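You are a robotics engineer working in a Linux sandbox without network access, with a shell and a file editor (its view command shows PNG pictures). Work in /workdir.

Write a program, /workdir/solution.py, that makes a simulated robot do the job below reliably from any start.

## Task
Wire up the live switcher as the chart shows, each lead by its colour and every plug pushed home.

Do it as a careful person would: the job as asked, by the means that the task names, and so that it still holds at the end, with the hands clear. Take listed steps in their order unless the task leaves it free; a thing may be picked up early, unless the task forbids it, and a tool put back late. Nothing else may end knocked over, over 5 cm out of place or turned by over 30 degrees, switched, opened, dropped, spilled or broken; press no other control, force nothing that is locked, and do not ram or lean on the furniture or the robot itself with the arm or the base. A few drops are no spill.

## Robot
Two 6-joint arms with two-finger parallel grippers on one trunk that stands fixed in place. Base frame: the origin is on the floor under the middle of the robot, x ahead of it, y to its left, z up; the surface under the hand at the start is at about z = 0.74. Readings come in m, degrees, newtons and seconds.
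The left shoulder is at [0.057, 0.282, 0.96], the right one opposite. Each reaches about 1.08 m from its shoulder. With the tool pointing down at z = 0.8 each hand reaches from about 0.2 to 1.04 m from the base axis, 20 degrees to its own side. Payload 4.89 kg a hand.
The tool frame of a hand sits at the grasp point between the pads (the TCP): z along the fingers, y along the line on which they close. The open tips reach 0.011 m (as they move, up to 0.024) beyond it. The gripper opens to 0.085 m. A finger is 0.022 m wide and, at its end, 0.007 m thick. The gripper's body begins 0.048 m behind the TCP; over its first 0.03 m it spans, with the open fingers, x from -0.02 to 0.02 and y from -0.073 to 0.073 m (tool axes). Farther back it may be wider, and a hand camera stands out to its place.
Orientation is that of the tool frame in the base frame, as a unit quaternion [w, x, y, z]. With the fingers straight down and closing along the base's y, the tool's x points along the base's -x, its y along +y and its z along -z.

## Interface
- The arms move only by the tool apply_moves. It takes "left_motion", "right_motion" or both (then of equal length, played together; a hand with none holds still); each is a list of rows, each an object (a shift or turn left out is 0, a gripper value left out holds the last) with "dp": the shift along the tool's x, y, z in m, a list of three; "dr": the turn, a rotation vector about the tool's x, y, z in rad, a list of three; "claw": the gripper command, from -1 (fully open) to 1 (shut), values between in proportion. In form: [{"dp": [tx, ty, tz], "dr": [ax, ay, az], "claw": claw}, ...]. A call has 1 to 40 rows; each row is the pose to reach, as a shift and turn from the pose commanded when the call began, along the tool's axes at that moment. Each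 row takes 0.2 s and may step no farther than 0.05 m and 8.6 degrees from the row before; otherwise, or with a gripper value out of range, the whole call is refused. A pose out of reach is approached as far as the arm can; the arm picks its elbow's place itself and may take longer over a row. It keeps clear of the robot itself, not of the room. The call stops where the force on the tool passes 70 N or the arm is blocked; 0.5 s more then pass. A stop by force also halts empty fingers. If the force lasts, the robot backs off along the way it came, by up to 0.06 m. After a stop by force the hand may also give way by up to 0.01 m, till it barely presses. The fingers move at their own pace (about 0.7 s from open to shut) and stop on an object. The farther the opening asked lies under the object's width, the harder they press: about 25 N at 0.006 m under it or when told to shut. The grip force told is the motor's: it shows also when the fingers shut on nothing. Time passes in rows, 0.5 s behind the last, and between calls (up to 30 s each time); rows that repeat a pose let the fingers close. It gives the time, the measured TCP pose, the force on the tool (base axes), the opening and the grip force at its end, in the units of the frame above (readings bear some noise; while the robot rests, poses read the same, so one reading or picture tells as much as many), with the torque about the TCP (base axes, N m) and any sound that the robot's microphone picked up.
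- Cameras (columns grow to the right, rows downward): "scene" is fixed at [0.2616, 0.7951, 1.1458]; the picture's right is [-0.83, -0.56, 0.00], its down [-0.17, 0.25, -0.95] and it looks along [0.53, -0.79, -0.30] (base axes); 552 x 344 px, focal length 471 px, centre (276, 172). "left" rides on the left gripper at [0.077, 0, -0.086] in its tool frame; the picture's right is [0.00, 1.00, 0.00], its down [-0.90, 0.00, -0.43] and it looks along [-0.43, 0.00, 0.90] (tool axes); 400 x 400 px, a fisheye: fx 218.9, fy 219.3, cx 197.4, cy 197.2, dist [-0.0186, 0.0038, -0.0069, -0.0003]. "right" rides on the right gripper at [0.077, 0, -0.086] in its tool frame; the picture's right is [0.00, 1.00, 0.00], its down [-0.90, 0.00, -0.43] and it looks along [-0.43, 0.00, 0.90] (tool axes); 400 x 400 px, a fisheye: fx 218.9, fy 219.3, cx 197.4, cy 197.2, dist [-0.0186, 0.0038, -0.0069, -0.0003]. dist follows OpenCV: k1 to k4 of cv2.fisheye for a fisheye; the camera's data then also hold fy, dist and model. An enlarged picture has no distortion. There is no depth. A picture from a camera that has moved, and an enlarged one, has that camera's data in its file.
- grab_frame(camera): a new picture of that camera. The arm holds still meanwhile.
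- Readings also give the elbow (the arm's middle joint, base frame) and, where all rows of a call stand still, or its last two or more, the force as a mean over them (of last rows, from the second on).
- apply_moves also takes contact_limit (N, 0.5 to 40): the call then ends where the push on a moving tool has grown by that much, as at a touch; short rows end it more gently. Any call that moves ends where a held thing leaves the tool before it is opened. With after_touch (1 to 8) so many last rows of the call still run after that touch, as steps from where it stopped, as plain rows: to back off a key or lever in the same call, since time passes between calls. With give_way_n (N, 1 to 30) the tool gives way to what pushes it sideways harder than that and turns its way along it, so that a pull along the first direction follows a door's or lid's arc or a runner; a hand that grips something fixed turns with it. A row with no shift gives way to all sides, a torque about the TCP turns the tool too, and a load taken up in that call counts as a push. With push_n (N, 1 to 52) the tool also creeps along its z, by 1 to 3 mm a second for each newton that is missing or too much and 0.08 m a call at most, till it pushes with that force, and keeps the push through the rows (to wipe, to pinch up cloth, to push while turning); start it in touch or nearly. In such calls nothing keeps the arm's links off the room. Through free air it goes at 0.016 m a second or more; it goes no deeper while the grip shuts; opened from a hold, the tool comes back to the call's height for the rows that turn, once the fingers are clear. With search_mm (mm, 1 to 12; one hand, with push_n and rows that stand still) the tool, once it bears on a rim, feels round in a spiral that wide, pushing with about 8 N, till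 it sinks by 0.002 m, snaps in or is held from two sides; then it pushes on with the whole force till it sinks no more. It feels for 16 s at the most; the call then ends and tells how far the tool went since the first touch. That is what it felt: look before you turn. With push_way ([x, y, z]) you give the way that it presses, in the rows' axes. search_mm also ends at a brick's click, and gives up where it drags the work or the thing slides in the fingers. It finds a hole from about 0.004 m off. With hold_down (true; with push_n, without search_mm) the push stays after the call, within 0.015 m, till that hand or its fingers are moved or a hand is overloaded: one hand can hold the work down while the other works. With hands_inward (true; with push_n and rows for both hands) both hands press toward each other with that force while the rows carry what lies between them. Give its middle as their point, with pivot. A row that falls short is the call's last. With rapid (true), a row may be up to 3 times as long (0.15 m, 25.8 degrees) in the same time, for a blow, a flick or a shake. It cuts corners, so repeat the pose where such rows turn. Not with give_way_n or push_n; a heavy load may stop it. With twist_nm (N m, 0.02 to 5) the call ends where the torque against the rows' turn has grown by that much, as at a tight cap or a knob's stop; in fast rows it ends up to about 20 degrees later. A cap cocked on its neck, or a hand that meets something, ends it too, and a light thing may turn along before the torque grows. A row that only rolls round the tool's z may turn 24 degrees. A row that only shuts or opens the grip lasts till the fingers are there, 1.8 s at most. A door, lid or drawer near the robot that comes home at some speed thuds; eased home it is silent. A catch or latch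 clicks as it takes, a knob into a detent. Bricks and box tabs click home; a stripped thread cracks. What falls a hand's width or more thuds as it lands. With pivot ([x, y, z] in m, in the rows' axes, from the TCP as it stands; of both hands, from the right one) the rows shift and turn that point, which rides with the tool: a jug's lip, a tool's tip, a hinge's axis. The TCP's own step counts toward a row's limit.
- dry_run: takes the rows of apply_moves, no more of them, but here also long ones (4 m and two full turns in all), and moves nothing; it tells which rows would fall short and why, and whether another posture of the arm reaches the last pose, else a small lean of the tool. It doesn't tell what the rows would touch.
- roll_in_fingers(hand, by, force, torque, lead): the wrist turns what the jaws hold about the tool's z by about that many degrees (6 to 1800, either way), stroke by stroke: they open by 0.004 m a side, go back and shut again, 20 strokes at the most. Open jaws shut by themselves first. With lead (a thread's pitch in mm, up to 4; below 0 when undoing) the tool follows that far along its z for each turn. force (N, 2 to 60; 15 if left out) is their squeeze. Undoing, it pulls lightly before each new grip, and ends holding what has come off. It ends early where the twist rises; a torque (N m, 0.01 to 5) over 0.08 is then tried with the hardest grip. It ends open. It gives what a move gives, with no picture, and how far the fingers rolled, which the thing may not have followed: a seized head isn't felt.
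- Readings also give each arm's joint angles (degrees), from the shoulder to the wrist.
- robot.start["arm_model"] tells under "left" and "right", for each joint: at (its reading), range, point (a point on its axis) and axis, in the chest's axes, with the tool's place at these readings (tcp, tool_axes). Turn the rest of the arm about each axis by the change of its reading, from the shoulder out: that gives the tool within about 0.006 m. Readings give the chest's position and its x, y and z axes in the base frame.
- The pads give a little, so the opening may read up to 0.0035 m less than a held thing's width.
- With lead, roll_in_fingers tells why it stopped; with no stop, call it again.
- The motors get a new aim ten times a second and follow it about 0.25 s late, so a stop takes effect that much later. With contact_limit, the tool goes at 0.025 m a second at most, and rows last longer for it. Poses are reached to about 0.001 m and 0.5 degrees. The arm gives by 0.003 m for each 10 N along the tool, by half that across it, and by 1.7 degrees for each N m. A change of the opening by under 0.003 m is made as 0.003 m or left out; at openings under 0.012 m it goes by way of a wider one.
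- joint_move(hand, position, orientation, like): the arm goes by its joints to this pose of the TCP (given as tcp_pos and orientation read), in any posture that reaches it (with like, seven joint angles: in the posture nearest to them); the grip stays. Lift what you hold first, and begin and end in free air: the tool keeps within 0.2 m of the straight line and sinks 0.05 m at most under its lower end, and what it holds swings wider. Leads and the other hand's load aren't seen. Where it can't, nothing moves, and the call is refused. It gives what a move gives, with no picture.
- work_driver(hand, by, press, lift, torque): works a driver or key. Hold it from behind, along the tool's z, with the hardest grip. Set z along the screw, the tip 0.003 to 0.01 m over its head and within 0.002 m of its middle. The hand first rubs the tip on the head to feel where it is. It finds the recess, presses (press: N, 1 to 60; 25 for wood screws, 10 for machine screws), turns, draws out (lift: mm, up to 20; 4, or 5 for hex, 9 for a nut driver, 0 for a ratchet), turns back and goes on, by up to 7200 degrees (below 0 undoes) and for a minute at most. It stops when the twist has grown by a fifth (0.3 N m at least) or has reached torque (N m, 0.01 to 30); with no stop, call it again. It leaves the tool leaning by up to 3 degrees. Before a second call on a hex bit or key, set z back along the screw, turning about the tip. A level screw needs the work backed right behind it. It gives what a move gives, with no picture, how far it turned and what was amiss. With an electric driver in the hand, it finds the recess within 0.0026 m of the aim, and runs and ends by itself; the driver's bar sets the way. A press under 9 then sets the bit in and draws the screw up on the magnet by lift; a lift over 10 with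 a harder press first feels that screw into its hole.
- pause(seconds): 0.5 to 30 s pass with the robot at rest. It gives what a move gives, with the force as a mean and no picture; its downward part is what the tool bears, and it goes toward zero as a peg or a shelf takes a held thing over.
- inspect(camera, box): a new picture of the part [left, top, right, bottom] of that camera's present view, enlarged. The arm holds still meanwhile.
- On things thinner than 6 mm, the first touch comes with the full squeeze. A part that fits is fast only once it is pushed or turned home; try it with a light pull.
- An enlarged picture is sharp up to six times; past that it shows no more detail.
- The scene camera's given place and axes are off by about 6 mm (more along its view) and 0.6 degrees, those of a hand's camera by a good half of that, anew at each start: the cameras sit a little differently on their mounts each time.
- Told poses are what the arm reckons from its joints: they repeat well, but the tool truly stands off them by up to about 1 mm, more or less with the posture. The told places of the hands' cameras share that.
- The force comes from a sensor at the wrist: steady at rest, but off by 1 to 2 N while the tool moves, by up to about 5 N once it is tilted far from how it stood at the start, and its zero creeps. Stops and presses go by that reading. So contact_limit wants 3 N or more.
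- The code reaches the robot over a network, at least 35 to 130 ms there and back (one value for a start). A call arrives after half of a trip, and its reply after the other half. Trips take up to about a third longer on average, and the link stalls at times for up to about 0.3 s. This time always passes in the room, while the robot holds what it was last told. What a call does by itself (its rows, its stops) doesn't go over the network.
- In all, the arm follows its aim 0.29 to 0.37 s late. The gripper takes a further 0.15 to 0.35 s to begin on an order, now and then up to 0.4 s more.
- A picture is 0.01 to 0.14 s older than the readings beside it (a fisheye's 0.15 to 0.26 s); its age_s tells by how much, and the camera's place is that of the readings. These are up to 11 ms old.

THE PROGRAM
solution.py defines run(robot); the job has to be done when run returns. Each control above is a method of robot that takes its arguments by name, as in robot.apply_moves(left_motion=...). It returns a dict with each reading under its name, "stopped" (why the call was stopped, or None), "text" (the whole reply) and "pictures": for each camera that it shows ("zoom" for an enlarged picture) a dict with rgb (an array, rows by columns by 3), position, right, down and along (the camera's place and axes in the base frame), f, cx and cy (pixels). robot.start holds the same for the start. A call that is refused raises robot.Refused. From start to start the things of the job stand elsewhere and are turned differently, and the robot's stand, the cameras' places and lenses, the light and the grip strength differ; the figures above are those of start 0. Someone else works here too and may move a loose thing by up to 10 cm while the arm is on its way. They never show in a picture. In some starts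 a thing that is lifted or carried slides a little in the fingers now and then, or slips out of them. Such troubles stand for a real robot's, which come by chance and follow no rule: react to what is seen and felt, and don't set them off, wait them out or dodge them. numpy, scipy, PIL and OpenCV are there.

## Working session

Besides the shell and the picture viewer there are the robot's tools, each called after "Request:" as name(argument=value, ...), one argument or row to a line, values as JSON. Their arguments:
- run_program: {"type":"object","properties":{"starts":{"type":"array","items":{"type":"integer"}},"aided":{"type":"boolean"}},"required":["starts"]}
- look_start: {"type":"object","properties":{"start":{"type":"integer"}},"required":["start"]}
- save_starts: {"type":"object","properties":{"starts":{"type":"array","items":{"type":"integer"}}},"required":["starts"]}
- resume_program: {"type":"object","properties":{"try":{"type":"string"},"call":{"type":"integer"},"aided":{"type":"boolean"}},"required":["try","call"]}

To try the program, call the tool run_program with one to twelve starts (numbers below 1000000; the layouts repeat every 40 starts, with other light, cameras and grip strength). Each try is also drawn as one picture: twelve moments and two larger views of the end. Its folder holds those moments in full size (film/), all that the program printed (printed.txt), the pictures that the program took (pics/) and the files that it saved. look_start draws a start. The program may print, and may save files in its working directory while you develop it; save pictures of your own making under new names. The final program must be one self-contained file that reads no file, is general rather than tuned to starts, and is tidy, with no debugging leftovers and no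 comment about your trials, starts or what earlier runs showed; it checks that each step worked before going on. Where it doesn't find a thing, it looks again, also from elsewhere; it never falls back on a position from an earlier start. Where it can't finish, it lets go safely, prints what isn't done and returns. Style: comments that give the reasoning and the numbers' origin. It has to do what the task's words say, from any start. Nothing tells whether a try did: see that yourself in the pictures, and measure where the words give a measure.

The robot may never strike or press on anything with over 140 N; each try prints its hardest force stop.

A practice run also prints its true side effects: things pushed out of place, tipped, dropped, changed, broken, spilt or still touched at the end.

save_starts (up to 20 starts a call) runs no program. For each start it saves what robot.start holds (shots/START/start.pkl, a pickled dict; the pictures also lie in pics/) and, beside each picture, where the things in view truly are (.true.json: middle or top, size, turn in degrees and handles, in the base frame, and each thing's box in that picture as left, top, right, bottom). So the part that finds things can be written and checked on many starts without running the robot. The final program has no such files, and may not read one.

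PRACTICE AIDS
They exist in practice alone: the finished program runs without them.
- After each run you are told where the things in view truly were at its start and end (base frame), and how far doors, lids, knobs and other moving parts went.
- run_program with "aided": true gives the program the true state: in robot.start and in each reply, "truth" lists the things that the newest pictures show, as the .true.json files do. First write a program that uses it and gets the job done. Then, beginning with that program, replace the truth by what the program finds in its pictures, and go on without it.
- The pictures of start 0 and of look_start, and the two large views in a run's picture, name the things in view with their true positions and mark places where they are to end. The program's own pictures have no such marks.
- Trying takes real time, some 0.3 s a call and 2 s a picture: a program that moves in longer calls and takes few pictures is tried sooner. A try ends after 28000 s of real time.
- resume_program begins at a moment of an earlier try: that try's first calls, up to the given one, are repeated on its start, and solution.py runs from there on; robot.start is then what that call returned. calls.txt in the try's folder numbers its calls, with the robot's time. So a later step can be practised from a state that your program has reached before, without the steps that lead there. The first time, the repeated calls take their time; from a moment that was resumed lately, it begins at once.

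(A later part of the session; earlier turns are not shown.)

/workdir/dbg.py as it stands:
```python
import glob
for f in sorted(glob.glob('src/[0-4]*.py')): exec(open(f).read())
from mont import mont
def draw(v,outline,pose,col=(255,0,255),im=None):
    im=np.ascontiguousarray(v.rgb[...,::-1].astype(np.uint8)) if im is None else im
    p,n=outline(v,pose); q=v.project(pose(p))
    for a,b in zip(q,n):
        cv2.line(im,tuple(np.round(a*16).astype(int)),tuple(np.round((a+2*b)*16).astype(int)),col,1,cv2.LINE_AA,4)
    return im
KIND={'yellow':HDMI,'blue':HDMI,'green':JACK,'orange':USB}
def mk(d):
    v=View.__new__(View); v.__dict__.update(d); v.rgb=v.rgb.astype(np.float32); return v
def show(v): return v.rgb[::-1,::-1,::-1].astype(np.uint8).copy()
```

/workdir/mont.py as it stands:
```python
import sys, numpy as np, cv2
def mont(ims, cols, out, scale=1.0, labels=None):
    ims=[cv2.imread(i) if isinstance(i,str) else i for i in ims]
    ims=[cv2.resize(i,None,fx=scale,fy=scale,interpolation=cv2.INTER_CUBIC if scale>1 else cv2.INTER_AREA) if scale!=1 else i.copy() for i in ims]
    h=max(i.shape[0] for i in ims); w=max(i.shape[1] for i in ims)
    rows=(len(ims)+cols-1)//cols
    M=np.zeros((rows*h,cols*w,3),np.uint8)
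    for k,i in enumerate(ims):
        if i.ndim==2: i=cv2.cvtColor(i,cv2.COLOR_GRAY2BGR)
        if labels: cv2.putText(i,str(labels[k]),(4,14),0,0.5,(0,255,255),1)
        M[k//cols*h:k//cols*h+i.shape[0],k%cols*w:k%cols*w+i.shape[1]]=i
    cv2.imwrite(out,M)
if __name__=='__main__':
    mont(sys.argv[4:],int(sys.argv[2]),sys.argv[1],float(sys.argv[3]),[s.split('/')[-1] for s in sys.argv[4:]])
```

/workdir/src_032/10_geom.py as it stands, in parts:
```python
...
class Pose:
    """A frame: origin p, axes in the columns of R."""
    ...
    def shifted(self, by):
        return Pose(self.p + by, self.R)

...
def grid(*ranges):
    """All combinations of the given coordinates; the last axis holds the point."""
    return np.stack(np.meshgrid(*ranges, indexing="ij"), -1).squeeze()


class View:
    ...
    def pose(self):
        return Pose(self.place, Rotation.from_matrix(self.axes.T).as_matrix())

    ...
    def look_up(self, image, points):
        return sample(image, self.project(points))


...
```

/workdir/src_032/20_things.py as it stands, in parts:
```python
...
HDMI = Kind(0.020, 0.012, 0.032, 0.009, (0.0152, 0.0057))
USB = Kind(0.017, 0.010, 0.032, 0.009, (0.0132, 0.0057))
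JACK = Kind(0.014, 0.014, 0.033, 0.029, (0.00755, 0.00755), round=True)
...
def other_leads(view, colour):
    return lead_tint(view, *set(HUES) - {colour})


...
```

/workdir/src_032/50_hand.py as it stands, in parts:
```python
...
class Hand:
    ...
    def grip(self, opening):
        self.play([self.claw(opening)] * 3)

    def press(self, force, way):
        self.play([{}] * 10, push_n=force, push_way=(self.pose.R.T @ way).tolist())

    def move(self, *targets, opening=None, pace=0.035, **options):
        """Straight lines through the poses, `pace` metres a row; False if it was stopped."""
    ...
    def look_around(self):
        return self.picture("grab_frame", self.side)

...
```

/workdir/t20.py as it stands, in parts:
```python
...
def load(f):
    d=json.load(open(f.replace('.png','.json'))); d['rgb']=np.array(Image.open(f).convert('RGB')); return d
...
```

```bash
cd /workdir && cut -c1-230 runs/034_start39/log.txt | grep -v -E '^\S+ \S+   (socket|touch)'
```

```text
[3 t=3] calib left [ 4.8  0.9 -3.5] [175. 198. 229.]
[6 t=6] calib right [ 1.1  0.9 -3.2] [123. 141. 159.]
[28 t=25] sockets sw CAM 1 0.851 0.101 -0; sw MIC 0.851 0.185 0; sw CAM 2 0.851 0.059 0; sw OUT 0.852 0.016 0; sw PHONES 0.851 0.143 0; sw USB 0.851 -0.026 -0; CAMERA OUT 0.851 0.415 0; MICROPHONE OUT 0.838 0.272 5; RECORDER USB 0
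[39 t=30] chart yellow CAMERA OUT SWITCHER CAM 2; orange RECORDER USB SWITCHER USB; green MICROPHONE OUT SWITCHER MIC; blue MONITOR IN SWITCHER OUT
[53 t=41] survey y 0.739 0.507 5, 0.794 0.124 10; o 0.760 -0.279 6, 0.734 -0.070 7; g 0.717 0.198 5, 0.740 0.386 -14; b 0.739 0.051 -12, 0.657 -0.330 -12
[53 t=41] CHOOSE orange SWITCHER USB (0.7343 -0.0696 0.7444) y7.1 p1.3 r0.4
[59 t=61]   pinched right 1.3 above, gap 0.0172 (0.7277 -0.0703 0.7666) y-172.8 p15.0 r-179.9
[62 t=70]   held 0.86 mid (0.7968 -0.0261 0.7804) y0.2 p-1.0 r0.2 chg [ 0.6  0.1 -0.3] 1deg TRUE [0.794, -0.026, 0.782] y0 tilt90
[64 t=72]   held 0.94 mid (0.8020 -0.0256 0.7814) y-0.2 p1.3 r-0.1 chg [-0.6  0.   0.8] 0deg TRUE [0.8, -0.026, 0.782] y0 tilt89
[71 t=87]   call {'push_n': 20} [0.8295, -0.0255, 0.8019] [-16.8, -3.3, 1.6] None ['heard: snap']
[71 t=87]   PLUGGED SWITCHER USB (0.8521 -0.0257 0.7800) [11.4 -0.1 -0.5] 0.9deg
[86 t=101] survey y 0.739 0.507 6, 0.794 0.124 10; o 0.747 -0.243 -24; g 0.718 0.199 5, 0.740 0.386 -14; b 0.739 0.051 -12, 0.657 -0.330 -12
[86 t=101] CHOOSE green SWITCHER MIC (0.7177 0.1986 0.7461) y4.5 p0.9 r0.0
[92 t=120]   pinched left 1.8 above, gap 0.014 (0.7105 0.1993 0.7671) y-177.1 p14.6 r-180.0
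[95 t=128]   held 0.88 mid (0.7857 0.1848 0.7805) y0.3 p-0.1 r-0.0 chg [ 0.1 -0.1  0.7] 0deg TRUE [0.783, 0.185, 0.782] y0 tilt86
[97 t=130]   held 0.93 mid (0.7915 0.1836 0.7803) y-0.2 p-0.2 r0.0 chg [ 0.2 -0.1  0.6] 0deg TRUE [0.789, 0.184, 0.782] y0 tilt86
[104 t=145]   call {'push_n': 20} [0.8218, 0.1839, 0.7992] [-7.9, 0.7, 1.9] None []
[105 t=148]   call {'push_n': 26} [0.831, 0.1844, 0.7993] [-25.8, 3.3, 2.5] None ['heard: snap']
[105 t=148]   PLUGGED SWITCHER MIC (0.8551 0.1844 0.7800) [33.1  0.1 -0.6] 1.2deg
[120 t=162] survey y 0.739 0.507 5, 0.794 0.124 10; o 0.747 -0.243 -25; g 0.741 0.397 21; b 0.740 0.051 -12, 0.658 -0.330 -12
[120 t=162] CHOOSE blue SWITCHER OUT (0.7396 0.0510 0.7450) y-12.4 p0.2 r2.2
[127 t=186]   pinched left 1.4 above, gap 0.0199 (0.7322 0.0533 0.7667) y167.8 p15.3 r179.9
[128 t=189]   call {'contact_limit': 6} [0.7291, 0.0535, 0.8293] [1.0, -0.9, -0.6] stopped in row 8 (left hand): the held thing left the tool; the commanded pose is now the measured one ['stopped in row 8 (left hand): the held thi
[128 t=189] TROUBLE the left hand was stopped in row 8 (left hand): the held thing left the tool
[151 t=215] sockets sw CAM 1 0.852 0.100 0; sw MIC 0.855 0.184 0; sw CAM 2 0.852 0.058 0; sw OUT 0.853 0.016 -0; sw PHONES 0.852 0.143 0; sw USB 0.852 -0.026 -0; CAMERA OUT 0.851 0.415 -0; MICROPHONE OUT 0.837 0.271 6; RECORDER US
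[162 t=222] survey y 0.739 0.507 5, 0.794 0.124 10; o 0.747 -0.243 -25; g 0.741 0.397 21; b 0.745 0.052 -11, 0.657 -0.330 -12
[162 t=222] CHOOSE yellow SWITCHER CAM 2 (0.7940 0.1237 0.7450) y10.1 p-0.6 r2.5
[169 t=245]   pinched left 1.0 above, gap 0.0199 (0.7866 0.1229 0.7663) y-169.7 p15.0 r179.6
[171 t=257]   held 0.95 mid (0.7973 0.0591 0.7814) y-0.2 p0.1 r-0.2 chg [0.1 0.  0.7] 0deg TRUE [0.796, 0.059, 0.783] y0 tilt90
[173 t=259]   held 0.97 mid (0.8023 0.0582 0.7793) y-0.2 p0.5 r-0.1 chg [-0.   0.   0.9] 0deg TRUE [0.801, 0.058, 0.781] y0 tilt90
[180 t=274]   call {'push_n': 20} [0.8292, 0.0582, 0.8007] [-18.7, 1.0, 1.4] None ['heard: snap']
[180 t=274]   PLUGGED SWITCHER CAM 2 (0.8525 0.0583 0.7800) [10.8 -0.6  0.1] 1.0deg
[194 t=289] survey y 0.735 0.495 32; o 0.747 -0.243 -25; g 0.741 0.397 21; b 0.745 0.053 -11, 0.657 -0.331 -12
[194 t=289] CHOOSE blue SWITCHER OUT (0.7452 0.0528 0.7455) y-11.2 p0.3 r1.5
[202 t=312]   pinched left 1.1 above, gap 0.0199 (0.7383 0.0535 0.7664) y169.6 p14.8 r-180.0
[204 t=321]   held 0.82 mid (0.7951 0.0166 0.7804) y0.1 p-0.7 r0.1 chg [-1.   0.  -0.1] 0deg TRUE [0.794, 0.017, 0.781] y0 tilt91
[206 t=324]   held 0.82 mid (0.8040 0.0164 0.7791) y-0.1 p-1.1 r0.1 chg [-0.3 -0.1 -0.8] 1deg TRUE [0.802, 0.017, 0.781] y0 tilt90
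[213 t=340]   call {'push_n': 20} [0.8305, 0.0163, 0.8009] [-12.8, -0.1, 2.0] None ['heard: snap']
[213 t=340]   PLUGGED SWITCHER OUT (0.8526 0.0162 0.7800) [10.7 -0.4 -0.4] 0.4deg
[216 t=347]   call {'contact_limit': 4} [0.8176, 0.0164, 0.8519] [-1.5, -0.7, -2.5] stopped in row 3 (left hand): the force on the tool changed by as much as was asked; the commanded pose now li []
[229 t=362] survey y 0.705 0.398 43; o 0.747 -0.243 -25; g 0.743 0.397 24; b 0.657 -0.330 -11
[229 t=362] CHOOSE orange RECORDER USB (0.7471 -0.2432 0.7440) y-24.5 p1.1 r0.0
[235 t=380]   pinched right 1.8 above, gap 0.0168 (0.7407 -0.2404 0.7671) y155.5 p15.1 r-180.0
[237 t=391]   held 0.95 mid (0.7431 -0.1151 0.7813) y-2.0 p-0.2 r0.3 chg [0.1 0.1 0.8] 0deg TRUE [0.742, -0.115, 0.782] y-2 tilt90
[239 t=393]   held 0.97 mid (0.7499 -0.1147 0.7790) y-2.1 p-0.2 r-0.1 chg [0.5 0.1 0.5] 0deg TRUE [0.748, -0.114, 0.78] y-2 tilt90
[246 t=407]   call {'push_n': 20} [0.7801, -0.1158, 0.8025] [-11.5, 0.1, 0.7] None ['heard: snap']
[246 t=407]   PLUGGED RECORDER USB (0.8032 -0.1164 0.7800) [14.6  0.3 -0.2] 0.8deg
[256 t=421] survey y 0.705 0.398 43; g 0.742 0.397 24; b 0.657 -0.330 -11
[256 t=421] CHOOSE green MICROPHONE OUT (0.7425 0.3970 0.7466) y23.6 p-0.5 r-0.0
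[263 t=437]   pinched left 5.3 above, gap 0.014 (0.7356 0.3952 0.7706) y-156.3 p15.0 r-179.8
[263 t=437] SET ASIDE
[277 t=465] survey y 0.699 0.398 37; g 0.743 0.389 24; b 0.657 -0.330 -11
[277 t=465] CHOOSE green MICROPHONE OUT (0.7427 0.3887 0.7464) y24.2 p-1.1 r0.1
[284 t=482]   pinched left 1.7 above, gap 0.014 (0.7352 0.3867 0.7670) y-156.0 p15.1 r-179.6
[286 t=493]   held 1.00 mid (0.7719 0.2649 0.7797) y5.7 p4.8 r0.1 chg [0.  0.  1.6] 5deg TRUE [0.771, 0.265, 0.78] y6 tilt83
[288 t=496]   held 0.95 mid (0.7782 0.2668 0.7804) y5.6 p-0.0 r0.3 chg [0.3 0.  1.5] 5deg TRUE [0.777, 0.267, 0.781] y6 tilt88
[295 t=512]   call {'push_n': 20} [0.8076, 0.2689, 0.7987] [-8.3, -1.3, 0.5] None []
[296 t=515]   call {'push_n': 26} [0.8248, 0.2707, 0.7989] [-18.9, -0.2, 1.9] None ['heard: snap']
[296 t=515]   PLUGGED MICROPHONE OUT (0.8500 0.2732 0.7800) [42.8 -0.  -0. ] 0.8deg
[305 t=529] survey y 0.699 0.398 37; b 0.657 -0.330 -11
[305 t=529] CHOOSE blue MONITOR IN (0.6568 -0.3303 0.7447) y-10.6 p-0.0 r1.1
[311 t=545]   pinched right 1.2 above, gap 0.0199 (0.6487 -0.3288 0.7665) y169.9 p14.9 r-179.9
[313 t=556]   held 0.92 mid (0.7961 -0.2702 0.7804) y-0.0 p0.4 r0.1 chg [ 0.2 -0.1 -0.3] 1deg TRUE [0.795, -0.27, 0.781] y0 tilt90
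[316 t=558]   held 0.94 mid (0.8023 -0.2701 0.7795) y0.0 p0.1 r-0.2 chg [ 0.2 -0.  -0.3] 1deg TRUE [0.801, -0.27, 0.78] y0 tilt90
[323 t=573]   call {'push_n': 20} [0.8268, -0.2706, 0.8007] [-16.6, -1.5, 1.9] None ['heard: snap']
[323 t=573]   PLUGGED MONITOR IN (0.8510 -0.2707 0.7800) [10.7 -0.2 -0.3] 0.6deg
[330 t=587] survey y 0.699 0.398 37
[330 t=587] CHOOSE yellow CAMERA OUT (0.6992 0.3980 0.7453) y37.1 p0.4 r-0.4
[336 t=602]   pinched left 0.8 above, gap 0.0199 (0.6931 0.3948 0.7661) y-142.7 p15.0 r-179.8
[338 t=611]   held 0.96 mid (0.7956 0.4144 0.7808) y0.4 p0.1 r0.2 chg [-0.2 -0.1  0.5] 0deg TRUE [0.794, 0.414, 0.782] y0 tilt90
[341 t=613]   held 0.96 mid (0.8011 0.4149 0.7795) y-0.1 p-0.1 r-0.1 chg [-0.4 -0.1  0.6] 0deg TRUE [0.8, 0.415, 0.78] y0 tilt90
[348 t=628]   call {'push_n': 20} [0.8294, 0.4147, 0.8003] [-17.2, -2.0, 2.0] None ['heard: snap']
[348 t=628]   PLUGGED CAMERA OUT (0.8520 0.4147 0.7800) [11.5 -0.1 -0.2] 0.8deg
[354 t=644]   check yellow 0.64 [-8.2  4.4 -0.5] plug -9.1 face 0.0
[356 t=651]   call {} [0.8195, 0.0594, 0.7995] [-0.2, -3.5, 0.3] None ['heard: pop']
[357 t=654]   call {'push_n': 20} [0.8203, 0.0588, 0.7999] [-21.1, -1.2, 3.5] None []
[358 t=656]   call {'push_n': 26} [0.8205, 0.0586, 0.8001] [-25.5, -0.7, 4.6] None []
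[359 t=659]   call {'push_n': 32} [0.8217, 0.0586, 0.8001] [-30.6, 1.0, 5.2] None []
[360 t=662]   call {'push_n': 32} [0.8222, 0.0586, 0.8002] [-31.3, 1.0, 4.5] None []
[361 t=665]   call {'push_n': 1} [0.8217, 0.0589, 0.7994] [0.6, -5.7, -0.3] None []
[362 t=666]   call {'contact_limit': 5} [0.8215, 0.0588, 0.7994] [1.4, -2.5, 0.0] stopped in row 5 (left hand): the force on the tool changed by as much as was asked; the commanded pose now li []
[362 t=666]   PLUGGED SWITCHER CAM 2 (0.8464 0.0597 0.7800) [   3.6 -356.    -1.1] 0.4deg
[370 t=681]   check yellow 0.96 [ 0.5 -0.4 -1.1] plug 0.2 face 0.0
[372 t=686]   check orange 0.93 [ 0.2 -0.4 -0.6] plug -1.0 face -2.0
[374 t=690]   check orange 0.92 [-0.5  1.  -0. ] plug -1.1 face 0.0
[377 t=699]   check green 0.95 [-1.8 -0.2 -0.6] plug 0.7 face 0.0
[380 t=708]   call {'push_n': 20} [0.8289, 0.1842, 0.7985] [-17.8, 1.4, 3.8] None []
[381 t=711]   call {'push_n': 26} [0.8291, 0.1842, 0.7986] [-26.6, 3.3, 5.3] None []
[382 t=714]   call {'push_n': 32} [0.8299, 0.1843, 0.7984] [-30.3, 3.8, 5.6] None []
[383 t=716]   call {'push_n': 1} [0.8295, 0.1842, 0.7978] [-1.7, 0.0, 1.8] None []
[384 t=718]   call {'contact_limit': 5} [0.8293, 0.1842, 0.7977] [2.0, -0.8, 0.8] stopped in row 5 (left hand): the force on the tool changed by as much as was asked; the commanded pose now li []
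[384 t=718]   PLUGGED SWITCHER MIC (0.8543 0.1847 0.7800) [  11.4 -230.6   -2.8] 0.2deg
[390 t=728]   check green 0.98 [-0.3 -1.3 -0.5] plug 5.4 face 5.5
[392 t=733]   check blue 0.97 [-0.3  0.3 -0. ] plug 0.2 face 0.0
[395 t=742]   check blue 0.97 [-0.8  0.4 -0.8] plug -0.8 face 0.0
[397 t=752] cpu 64
```

```bash
cd /workdir && cut -c1-230 runs/034_start36/log.txt | grep -v -E '^\S+ \S+   (socket|touch|held)'
```

```text
[2 t=3] calib left [-1.1  2.1 -0.6] [162. 179. 194.]
[5 t=6] calib right [ 2.2 -2.2 -1.3] [139. 160. 186.]
[28 t=26] sockets MICROPHONE OUT 0.899 0.121 4; sw MIC 0.908 0.035 -1; sw PHONES 0.907 -0.007 -1; CAMERA OUT 0.909 0.271 0; sw OUT 0.907 -0.134 -0; sw CAM 1 0.907 -0.049 0; sw CAM 2 0.908 -0.091 0; sw USB 0.908 -0.177 1; MONITOR I
[38 t=31] chart yellow CAMERA OUT SWITCHER CAM 2; orange RECORDER USB SWITCHER USB; green MICROPHONE OUT SWITCHER MIC; blue MONITOR IN SWITCHER OUT
[52 t=43] survey y 0.711 0.232 17, 0.826 -0.104 28; o 0.848 -0.422 16, 0.787 -0.218 17; g 0.791 -0.004 4, 0.776 0.204 5; b 0.760 -0.071 -0, 0.755 -0.466 -1
[52 t=43] CHOOSE green SWITCHER MIC (0.7914 -0.0045 0.7460) y4.5 p-0.6 r0.0
[59 t=64]   pinched left 2.7 above, gap 0.014 (0.7848 -0.0067 0.7680) y-175.0 p15.1 r180.0
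[72 t=89]   call {'push_n': 20} [0.8692, 0.0352, 0.8022] [-14.9, 4.7, -0.8] None []
[73 t=92]   call {'push_n': 26} [0.883, 0.0353, 0.8016] [-21.8, 6.0, 1.7] None ['heard: snap']
[73 t=92]   PLUGGED SWITCHER MIC (0.9033 0.0354 0.7800) [32.8  0.8 -1. ] 0.8deg
[88 t=106] survey y 0.711 0.232 17, 0.826 -0.104 28; o 0.848 -0.421 17, 0.787 -0.218 17; g 0.779 0.251 27; b 0.760 -0.070 -0, 0.755 -0.466 -1
[88 t=106] CHOOSE orange SWITCHER USB (0.7871 -0.2185 0.7450) y16.6 p0.4 r-1.2
[95 t=126]   pinched right 2.2 above, gap 0.0173 (0.7794 -0.2201 0.7675) y-163.3 p15.3 r-180.0
[107 t=150]   call {'push_n': 20} [0.88, -0.175, 0.8031] [-18.6, -1.9, 2.3] None ['heard: snap']
[107 t=150]   PLUGGED SWITCHER USB (0.9026 -0.1749 0.7800) [11.6  0.1 -0.1] 0.8deg
[121 t=164] survey y 0.711 0.232 17, 0.826 -0.104 28; o 0.843 -0.398 -15; g 0.779 0.251 27; b 0.760 -0.071 -1, 0.755 -0.466 -1
[121 t=164] CHOOSE yellow SWITCHER CAM 2 (0.8257 -0.1036 0.7458) y28.1 p0.1 r-0.1
[128 t=189]   pinched right 2.2 above, gap 0.02 (0.8184 -0.1070 0.7675) y-151.9 p14.9 r-179.9
[139 t=212]   call {'push_n': 20} [0.8819, -0.091, 0.8025] [-19.8, -2.2, 2.4] None ['heard: snap']
[139 t=212]   PLUGGED SWITCHER CAM 2 (0.9038 -0.0912 0.7800) [12.4  0.   0.1] 0.8deg
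[152 t=231] survey y 0.709 0.233 8; o 0.843 -0.398 -15; g 0.779 0.251 28; b 0.760 -0.070 -0, 0.755 -0.466 -1
[152 t=231] CHOOSE blue SWITCHER OUT (0.7601 -0.0699 0.7456) y-0.0 p-1.4 r3.6
[159 t=254]   pinched right 2.4 above, gap 0.02 (0.7521 -0.0754 0.7677) y179.6 p14.7 r180.0
[170 t=281]   call {'push_n': 20} [0.8762, -0.1328, 0.8022] [-18.9, -1.8, 3.2] None []
[171 t=284]   call {'push_n': 26} [0.8806, -0.1329, 0.802] [-24.1, -1.5, 3.2] None ['heard: snap']
[171 t=284]   PLUGGED SWITCHER OUT (0.9016 -0.1332 0.7800) [10.9  0.3  0.1] 1.3deg
[186 t=302] survey y 0.713 0.208 63; o 0.843 -0.398 -15; g 0.779 0.251 28; b 0.755 -0.468 4
[186 t=302] CHOOSE orange RECORDER USB (0.8431 -0.3976 0.7446) y-14.8 p0.2 r-1.2
[192 t=321]   pinched right 2.1 above, gap 0.0173 (0.8343 -0.3961 0.7674) y165.3 p14.8 r179.9
[204 t=348]   call {'push_n': 20} [0.8801, -0.2754, 0.8028] [-19.8, -1.3, 2.6] None ['heard: snap']
[204 t=348]   PLUGGED RECORDER USB (0.9019 -0.2755 0.7800) [11.9  0.1 -0.4] 1.0deg
[214 t=362] survey y 0.712 0.208 63; g 0.779 0.251 28; b 0.755 -0.467 4
[214 t=362] CHOOSE green MICROPHONE OUT (0.7793 0.2509 0.7462) y28.4 p-1.4 r0.0
[220 t=379]   pinched left 2.4 above, gap 0.014 (0.7713 0.2471 0.7677) y-151.5 p15.2 r179.9
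[232 t=409]   call {'push_n': 20} [0.8621, 0.1167, 0.8024] [-11.9, 1.1, 0.0] None []
[233 t=412]   call {'push_n': 26} [0.8804, 0.1189, 0.8019] [-9.8, 1.2, -2.2] None ['heard: snap']
[233 t=412]   PLUGGED MICROPHONE OUT (0.9011 0.1208 0.7800) [38.6  0.7 -1.7] 0.6deg
[243 t=426] survey y 0.712 0.208 64; b 0.755 -0.467 4
[243 t=426] CHOOSE blue MONITOR IN (0.7546 -0.4671 0.7462) y4.2 p0.3 r-0.2
[249 t=442]   pinched right 2.1 above, gap 0.02 (0.7456 -0.4675 0.7674) y-175.3 p15.1 r179.9
[260 t=468]   call {'push_n': 20} [0.8742, -0.4208, 0.8014] [-18.0, 0.5, -0.8] None ['heard: snap']
[260 t=468]   PLUGGED MONITOR IN (0.8976 -0.4227 0.7800) [12.1 -0.2 -0.5] 0.6deg
[268 t=482] survey y 0.712 0.208 64
[268 t=482] CHOOSE yellow CAMERA OUT (0.7118 0.2083 0.7452) y63.9 p0.4 r-2.1
[275 t=497]   pinched left 1.9 above, gap 0.02 (0.7060 0.2026 0.7672) y-115.9 p15.0 r-179.9
[287 t=525]   call {'push_n': 20} [0.8793, 0.2659, 0.8019] [-15.6, 0.0, -0.1] None ['heard: snap']
[287 t=525]   PLUGGED CAMERA OUT (0.9004 0.2660 0.7800) [11.4 -0.1 -0.7] 0.6deg
[292 t=537]   check yellow 0.76 [-5.8 -7.6 -0.5] plug 18.5 face 0.0
[293 t=542]   call {'contact_limit': 6} [0.8729, -0.0935, 0.8] [-0.9, 0.9, 0.6] None ['heard: pop']
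[295 t=547]   call {'push_n': 20} [0.8866, -0.0924, 0.7993] [-20.7, -1.0, 2.3] None []
[296 t=550]   call {'push_n': 26} [0.8867, -0.0924, 0.7993] [-25.0, -0.8, 3.1] None []
[297 t=552]   call {'push_n': 32} [0.8868, -0.0924, 0.7994] [-32.8, -2.0, 4.1] None []
[298 t=555]   call {'push_n': 1} [0.8862, -0.0925, 0.799] [-1.4, 1.9, -0.2] None []
[299 t=559]   MISSED SWITCHER CAM 2 (0.9197 -0.0927 0.7800) [   9. -360.   -3.] 0.6deg
[299 t=559] TROUBLE the yellow plug came out of SWITCHER CAM 2
[319 t=589] sockets MICROPHONE OUT 0.901 0.121 0; sw MIC 0.903 0.035 -1; sw PHONES 0.908 -0.007 -1; CAMERA OUT 0.900 0.266 0; sw OUT 0.902 -0.133 0; sw CAM 1 0.908 -0.049 0; sw CAM 2 0.908 -0.091 -0; sw USB 0.903 -0.175 0; MONITOR
[323 t=597]   check yellow 0.98 [ 1.  -0.  -0.9] plug 2.6 face 0.5
[325 t=601]   check orange 0.96 [1.4 0.1 0.9] plug 0.1 face 0.0
[327 t=605]   check orange 0.94 [0.3 0.2 0.8] plug -0.7 face 0.0
[330 t=613]   check green 0.99 [ 1.6 -0.1 -0.2] plug 0.5 face -0.5
[332 t=616]   check green 0.96 [ 0.2 -0.3 -0.2] plug 3.3 face 3.5
[334 t=620]   check blue 0.94 [ 1.  -0.3  1.2] plug -4.2 face -4.0
[337 t=628]   check blue 0.96 [0.4 1.7 0.3] plug -4.0 face 0.0
[341 t=637] survey y 0.879 -0.088 -8
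[341 t=637] CHOOSE yellow SWITCHER CAM 2 (0.8791 -0.0884 0.7601) y-8.5 p2.8 r-39.0
[341 t=637] PULL CLEAR
[352 t=667]   pinched right 2.8 above, gap 0.0016 (0.8216 -0.0743 0.7681) y89.7 p14.8 r179.8
[353 t=674]   call {'contact_limit': 5} [0.7646, -0.0714, 0.7669] [-0.1, 0.0, 0.2] stopped in row 21 (right hand): the force on the tool changed by as much as was asked; the commanded pose now  []
[357 t=686]   call {} [0.5999, -0.18, 0.9799] [0.5, 0.1, -0.9] None ['heard: pop']
[362 t=694] survey y 0.676 0.027 -9
[362 t=694] CHOOSE yellow SWITCHER CAM 2 (0.6756 0.0266 0.7473) y-8.7 p-3.3 r16.8
[362 t=694] PULL CLEAR
[373 t=724]   pinched right 2.6 above, gap 0.0043 (0.6504 -0.2585 0.7679) y110.0 p15.1 r179.9
[379 t=750]   check yellow 0.00 [0. 0. 0.] plug 0.0 face 0.5
[382 t=752]   check yellow 0.00 [0. 0. 0.] plug 0.0 face 0.5
[384 t=757]   check orange 0.98 [ 1.5 -0.   0.7] plug 0.4 face 0.0
[386 t=760]   check orange 0.91 [0.5 0.3 1. ] plug -1.2 face 0.0
[390 t=769]   check green 0.96 [ 1.9 -0.2 -0.2] plug 0.5 face -0.5
[393 t=772]   check green 0.99 [ 0.3 -0.  -0.1] plug 3.4 face 3.5
[396 t=776]   check blue 0.98 [ 1.3 -0.1  0.8] plug -3.7 face -4.0
[399 t=785]   check blue 0.95 [0.5 1.7 0.4] plug -4.6 face 0.0
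[405 t=793] survey y 0.681 -0.024 57, 0.876 -0.359 -17
[405 t=793] CHOOSE yellow SWITCHER CAM 2 (0.8757 -0.3590 0.7463) y-17.1 p0.0 r0.6
[411 t=809]   pinched right 2.4 above, gap 0.02 (0.8659 -0.3568 0.7677) y163.6 p15.0 r179.8
[424 t=844]   call {'push_n': 20} [0.8801, -0.0909, 0.8017] [-19.5, -2.2, 2.4] None ['heard: snap']
[424 t=844]   PLUGGED SWITCHER CAM 2 (0.9029 -0.0911 0.7800) [10.5 -0.  -0.3] 0.8deg
[432 t=862] survey y 0.678 -0.024 10
[432 t=862] CHOOSE yellow CAMERA OUT (0.6781 -0.0244 0.7453) y9.9 p0.4 r5.6
[439 t=880]   pinched left 2.3 above, gap 0.02 (0.6712 -0.0284 0.7676) y-169.3 p15.0 r-179.9
[451 t=919]   call {'push_n': 20} [0.8768, 0.2663, 0.803] [-19.5, 2.3, 0.6] None []
[452 t=922]   call {'push_n': 26} [0.884, 0.2667, 0.8031] [-24.6, 3.1, 1.1] None ['heard: snap']
[452 t=922]   PLUGGED CAMERA OUT (0.9026 0.2672 0.7800) [13.3  0.9 -0.5] 1.3deg
[455 t=927]   call {'contact_limit': 4} [0.887, 0.2664, 0.8129] [-4.6, -0.4, 0.8] stopped in row 1 (left hand): the force on the tool changed by as much as was asked; the commanded pose now li []
[459 t=938]   check yellow 0.96 [0.2 0.3 0.6] plug -0.6 face 0.0
[461 t=941]   check yellow 0.98 [ 1.3  0.9 -0.8] plug 0.4 face -0.5
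[463 t=945]   check orange 0.99 [ 1.5 -0.1  0.6] plug 0.4 face 0.0
[466 t=948]   check orange 0.97 [0.4 0.6 0.7] plug -1.2 face 0.0
[469 t=957]   check green 0.92 [ 1.8 -0.3 -0.4] plug 0.6 face -0.5
[472 t=960]   check green 0.99 [ 0.  -0.  -0.2] plug 3.4 face 3.5
[474 t=964]   check blue 0.98 [ 1.2 -0.5  1. ] plug -4.2 face -4.0
[477 t=973]   check blue 0.85 [0.6 1.6 0.3] plug -4.7 face 0.0
[479 t=981] cpu 78
```

```bash
cd /workdir && cat sv.py | head -40; python3 - <<'E'
import pickle
for r in ('034_start36','034_start39'):
    V=pickle.load(open(f'runs/{r}/views.pkl','rb'))
    print(r,[(t,n,k.get('colour',k.get('side'))) for t,n,d,k in V if t in('survey','lying','held','check') and 140<n<230])
E
```

```text
# sv.py RUNDIR tag [from to] -> v/a.png
from dbg import *
import sys,pickle
V=pickle.load(open(f'runs/{sys.argv[1]}/views.pkl','rb')); tags=sys.argv[2].split(',')
lo,hi=(int(sys.argv[3]),int(sys.argv[4])) if len(sys.argv)>3 else (0,9999)
K={'HDMI':HDMI,'USB':USB,'JACK':JACK}; ims=[];L=[]
for t,n,d,k in V:
    if t in tags and lo<=n<=hi:
        v=mk(d); im=np.ascontiguousarray(v.rgb[...,::-1].astype(np.uint8))
        if 'pose' in k: im=draw(v,(hole_outline if t.startswith('sock') else plug_outline)(K[k['kind']]),Pose(*k['pose']))
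        if 'pts' in k:
            for q in v.project(k['pts']): cv2.circle(im,tuple(np.round(q).astype(int)),1,(255,0,255),-1)
        ims.append(im[::-1,::-1].copy()); L.append(f"{n} {k.get('share',0):.2f}")
n=len(ims); cols=4 if n<=12 else 6
mont(ims[:30],cols,'v/a.png',1.0 if n<=12 else .68,L); print(n)
034_start36 [('survey', 146, 'left'), ('lying', 147, 'yellow'), ('lying', 148, 'green'), ('lying', 149, 'blue'), ('survey', 150, 'right'), ('lying', 151, 'orange'), ('lying', 152, 'blue'), ('lying', 155, 'blue'), ('held', 161, 'blue'), ('held', 163, 'blue'), ('survey', 180, 'left'), ('lying', 181, 'yellow'), ('lying', 182, 'green'), ('survey', 184, 'right'), ('lying', 185, 'orange'), ('lying', 186, 'blue'), ('lying', 188, 'orange'), ('held', 195, 'orange'), ('held', 197, 'orange'), ('survey', 210, 'left'), ('lying', 211, 'yellow'), ('lying', 212, 'green'), ('survey', 213, 'right'), ('lying', 214, 'blue'), ('lying', 216, 'green'), ('held', 222, 'green'), ('held', 225, 'green')]
034_start39 [('survey', 155, 'left'), ('lying', 156, 'yellow'), ('lying', 157, 'yellow'), ('lying', 158, 'green'), ('lying', 159, 'blue'), ('survey', 160, 'right'), ('lying', 161, 'orange'), ('lying', 162, 'blue'), ('lying', 165, 'yellow'), ('held', 171, 'yellow'), ('held', 173, 'yellow'), ('survey', 187, 'left'), ('lying', 188, 'yellow'), ('lying', 189, 'green'), ('lying', 190, 'blue'), ('survey', 192, 'right'), ('lying', 193, 'orange'), ('lying', 194, 'blue'), ('lying', 198, 'blue'), ('held', 204, 'blue'), ('held', 206, 'blue'), ('survey', 224, 'left'), ('lying', 225, 'yellow'), ('lying', 226, 'green'), ('survey', 227, 'right'), ('lying', 228, 'orange'), ('lying', 229, 'blue')]
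```

```bash
cd /workdir && cat > pick_views.py <<'E'
# pick_views.py out cols RUN:n RUN:n ...
import sys,pickle,cv2,numpy as np
ims=[];C={}
for a in sys.argv[3:]:
    r,n=a.split(':'); V=C.setdefault(r,None) or pickle.load(open(f'runs/{r}/views.pkl','rb')); C[r]=V
    d=next(d for t,m,d,k in V if m==int(n))
    im=cv2.resize(np.ascontiguousarray(d['rgb'][::-1,::-1,::-1]),(440,440),interpolation=cv2.INTER_CUBIC)
    cv2.putText(im,a,(4,14),0,.5,(0,0,255),1); ims.append(im)
c=int(sys.argv[2])
while len(ims)%c: ims.append(np.zeros_like(ims[0]))
cv2.imwrite(sys.argv[1],np.vstack([np.hstack(ims[i:i+c]) for i in range(0,len(ims),c)]))
E
python3 - <<'E'
import pickle
V=pickle.load(open('/workdir/runs/034_start36/views.pkl','rb'))
print([(t,n,k.get('colour',k.get('side'))) for t,n,d,k in V if t in('survey','lying','held','check') and (38<n<55 or 110<n<140 or 285<n<295)])
E
python3 pick_views.py v/a.png 4 034_start36:150 034_start36:155 034_start36:163 034_start36:184 034_start39:187 034_start39:198 034_start39:206 034_start39:224
```

```text
[('survey', 42, 'left'), ('lying', 43, 'yellow'), ('lying', 44, 'green'), ('lying', 45, 'green'), ('lying', 46, 'blue'), ('survey', 48, 'right'), ('lying', 49, 'yellow'), ('lying', 50, 'orange'), ('lying', 51, 'orange'), ('lying', 52, 'blue'), ('survey', 114, 'left'), ('lying', 115, 'yellow'), ('lying', 116, 'green'), ('lying', 117, 'blue'), ('survey', 118, 'right'), ('lying', 119, 'yellow'), ('lying', 120, 'orange'), ('lying', 121, 'blue'), ('lying', 124, 'yellow'), ('held', 130, 'yellow'), ('held', 132, 'yellow'), ('check', 292, 'yellow')]
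```

View /workdir/v/a.png

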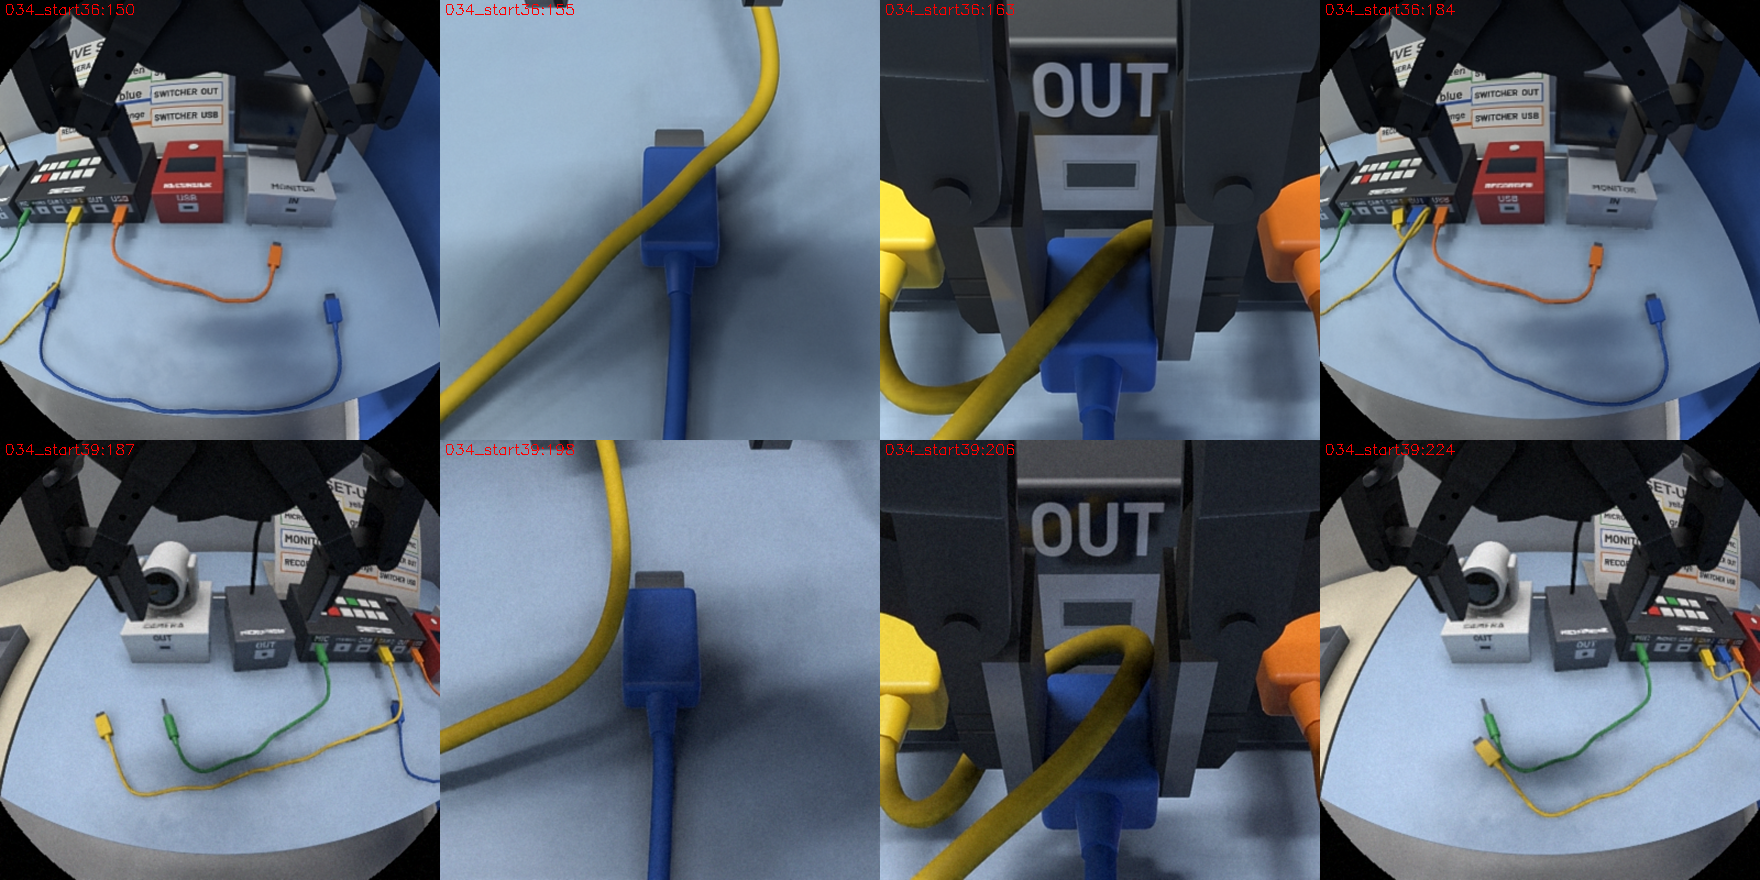

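```bash
cd /workdir && cat dbg.py | head -30 && cat > scan_caught.py <<'E'
from dbg import *
import glob,pickle,sys
K={'HDMI':HDMI,'USB':USB,'JACK':JACK}; out=[]
for f in sorted(glob.glob('runs/02[5-9]*/views.pkl')+glob.glob('runs/03*/views.pkl')):
    V=pickle.load(open(f,'rb')); last=-9
    for t,n,d,k in V:
        if t!='held': continue
        first=n-last>5; last=n
        if not first: continue
        v=mk(d); kind=K[k['kind']]; P=Pose(*k['tool'])*Pose(*k['expected'])
        top=grid(np.arange(-kind.length/2,kind.length/2,0.001),np.arange(-0.4,0.41,0.1)*kind.width,[kind.height/2])
        o=v.look_up(other_leads(v,k['colour']),P(top)).mean()
        out.append((round(float(o),3),f.split('/')[1],n,k['colour'],round(float(k['share']),2)))
out.sort(reverse=True); print(len(out)); [print(o) for o in out[:30]]
E
python3 scan_caught.py
```

```text
import glob
for f in sorted(glob.glob('src/[0-4]*.py')): exec(open(f).read())
from mont import mont
def draw(v,outline,pose,col=(255,0,255),im=None):
    im=np.ascontiguousarray(v.rgb[...,::-1].astype(np.uint8)) if im is None else im
    p,n=outline(v,pose); q=v.project(pose(p))
    for a,b in zip(q,n):
        cv2.line(im,tuple(np.round(a*16).astype(int)),tuple(np.round((a+2*b)*16).astype(int)),col,1,cv2.LINE_AA,4)
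    return im
KIND={'yellow':HDMI,'blue':HDMI,'green':JACK,'orange':USB}
def mk(d):
    v=View.__new__(View); v.__dict__.update(d); v.rgb=v.rgb.astype(np.float32); return v
def show(v): return v.rgb[::-1,::-1,::-1].astype(np.uint8).copy()
480
(0.36, '034_start39', 204, 'blue', 0.82)
(0.335, '034_start36', 161, 'blue', 0.82)
(0.171, '031_start8', 164, 'green', 0.52)
(0.14, '031_start48', 159, 'green', 0.48)
(0.086, '026_start48', 195, 'green', 0.76)
(0.084, '026_start48', 156, 'green', 0.52)
(0.063, '031_start48', 199, 'green', 0.86)
(0.05, '031_start8', 207, 'green', 0.9)
(0.043, '031_start8', 286, 'green', 0.86)
(0.039, '031_start2008', 265, 'green', 0.83)
(0.028, '031_start2008', 296, 'green', 0.81)
(0.021, '031_start48', 231, 'green', 0.82)
(0.003, '026_start48', 387, 'green', 0.83)
(0.002, '032_start12011', 185, 'green', 0.95)
(0.002, '032_start12011', 89, 'green', 0.98)
(0.0, '034_start39', 338, 'yellow', 0.96)
(0.0, '034_start39', 313, 'blue', 0.92)
(0.0, '034_start39', 286, 'green', 1.0)
(0.0, '034_start39', 237, 'orange', 0.95)
(0.0, '034_start39', 171, 'yellow', 0.95)
(0.0, '034_start39', 95, 'green', 0.88)
(0.0, '034_start39', 62, 'orange', 0.86)
(0.0, '034_start37', 277, 'yellow', 0.92)
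(0.0, '034_start37', 252, 'blue', 0.96)
(0.0, '034_start37', 222, 'green', 0.95)
(0.0, '034_start37', 193, 'orange', 0.92)
(0.0, '034_start37', 163, 'yellow', 0.93)
(0.0, '034_start37', 129, 'blue', 0.9)
(0.0, '034_start37', 94, 'green', 0.93)
(0.0, '034_start37', 60, 'orange', 0.88)
```

```bash
cd /workdir && python3 pick_views.py v/a.png 4 031_start8:164 031_start48:159 026_start48:195 031_start48:199 031_start8:207 031_start8:286 031_start2008:265 031_start48:231
```

```text
(no output)
```

View /workdir/v/a.png

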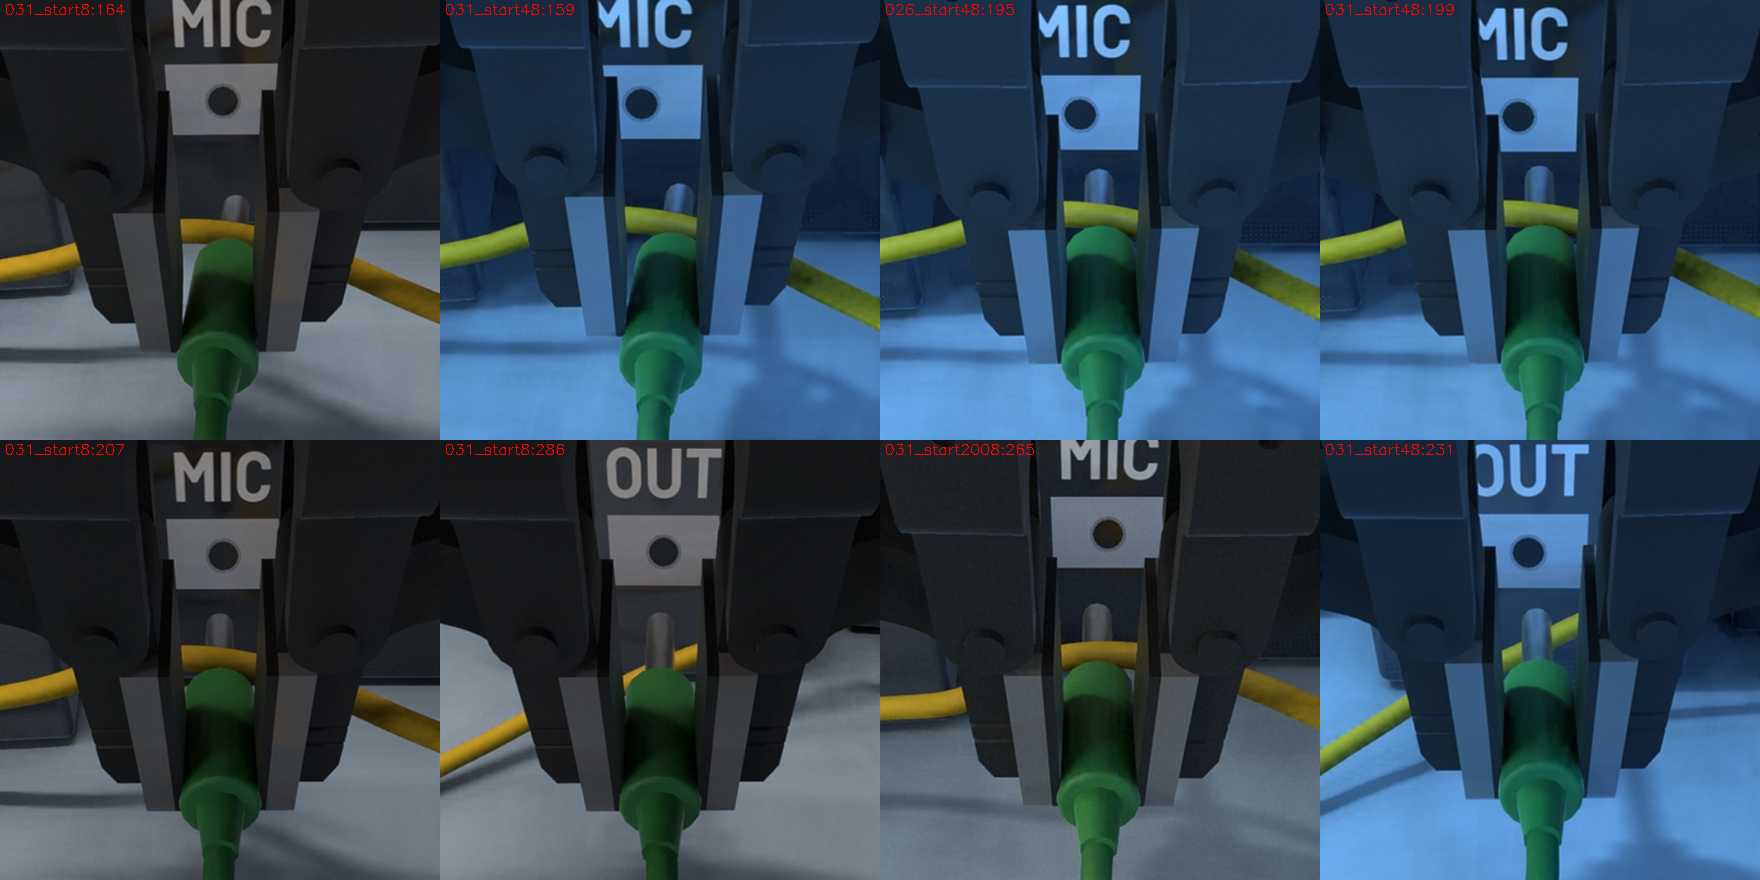

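```bash
cd /workdir && cat build.py && cat > dev/exp1.py <<'E'


def run(robot):
    hand = Hand(robot, "right"); way = np.array([1.0, -0.035, 0])
    def say(tag):
        r = robot.pause(seconds=0.6)
        print(tag, r['right_tcp_pos'], r['right_wrist_force'], hand.heard, str(hand.stopped)[:40])
    say('start')
    hand.press(20, way); say('press')
    hand.press(1, way); say('relax')
    for i in range(4):
        hand.move(hand.pose.shifted(-0.01 * way), pace=0.002, contact_limit=12); say('pull')
    hand.grip(0.03); hand.move(hand.pose.shifted([-0.015, 0, 0.08])); say('up'); hand.look_around()
E
python3 build.py dev/exp1.py
```

```text
import sys,glob
# usage: build.py [devfile...]  -> solution.py
parts=[open(f).read() for f in sorted(glob.glob('src/*.py'))]+[open(f).read() for f in sys.argv[1:]]
open('solution.py','w').write(''.join(parts))
compile(open('solution.py').read(),'solution.py','exec')
```

Request:
resume_program(
  try="034_start39",
  call=246,
  aided=true,
)

```text
start 39: the program crashed; ended at 407 s after 0 calls; force stops 0; side effects: sw orange lead b is still touched; picture: runs/035_start39/film.png
truly, at the start (base frame, m): yellow lead middle [0.671, 0.304, 0.743]; yellow plug middle [0.737, 0.506, 0.746], turned -85.0 degrees; yellow plug middle [0.792, 0.124, 0.746], turned -80.0 degrees; green lead middle [0.658, 0.299, 0.747]; green plug middle [0.748, 0.384, 0.747], turned -104.0 degrees; green plug middle [0.725, 0.2, 0.747], turned -87.0 degrees; blue lead middle [0.601, -0.118, 0.742]; blue plug middle [0.737, 0.052, 0.746], turned -102.0 degrees; blue plug middle [0.656, -0.33, 0.746], turned -102.0 degrees; orange lead middle [0.68, -0.182, 0.743]; orange plug middle [0.733, -0.07, 0.745], turned -83.0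 degrees; orange plug middle [0.758, -0.279, 0.745], turned -83.0 degrees; recorder middle [0.867, -0.119, 0.775], turned -92.0 degrees; monitor middle [0.919, -0.27, 0.842], turned -90.0 degrees; desk microphone middle [0.906, 0.279, 0.872], turned -84.0 degrees; remote camera middle [0.92, 0.415, 0.817], turned -90.0 degrees
truly, at the end (base frame, m): yellow lead middle [0.701, 0.164, 0.756]; yellow plug middle [0.704, 0.398, 0.746], turned -47.0 degrees; yellow plug middle [0.829, 0.057, 0.777], turned -87.0 degrees; green lead middle [0.728, 0.275, 0.757]; green plug middle [0.75, 0.401, 0.747], turned -66.0 degrees; green plug middle [0.845, 0.185, 0.78], turned -90.0 degrees; blue lead middle [0.646, -0.137, 0.75]; blue plug middle [0.834, 0.017, 0.78], turned -91.0 degrees; blue plug middle [0.655, -0.33, 0.746], turned -101.0 degrees; orange lead middle [0.726, -0.054, 0.77]; orange plug middle [0.834, -0.025, 0.78], turned -91.0 degrees; orange plug middle [0.785, -0.116, 0.78], turned -92.0 degrees; recorder middle [0.871, -0.119, 0.775], turned -92.0 degrees; monitor middle [0.919, -0.27, 0.842], turned -90.0 degrees; switcher middle [0.921, 0.08, 0.78], turned -90.0 degrees; desk microphone middle [0.906, 0.279, 0.872], turned -84.0 degrees
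Traceback (most recent call last):
  File "solution.py", line 1304, in run
    hand = Hand(robot, "right"); way = np.array([1.0, -0.035, 0])
  File "solution.py", line 610, in __init__
    self.lens, self.lens_pose = View(robot.start["pictures"][side]), self.pose
                                     ~~~~~~~~~~~~~~~~~~~~~~~^^^^^^
KeyError: 'right'
```

```bash
cd /workdir && cat > dev/resume.py <<'E'


def resumed_hand(robot, side):
    pic = robot.grab_frame(camera=side)['pictures'][side]
    class R:
        start = {**robot.start, 'pictures': {side: pic}}; Refused = robot.Refused
        def __getattr__(s, n): return getattr(robot, n)
    return Hand(R(), side)
E
sed -i 's/Hand(robot, "right")/resumed_hand(robot, "right")/' dev/exp1.py && python3 build.py dev/resume.py dev/exp1.py
```

```text
(no output)
```

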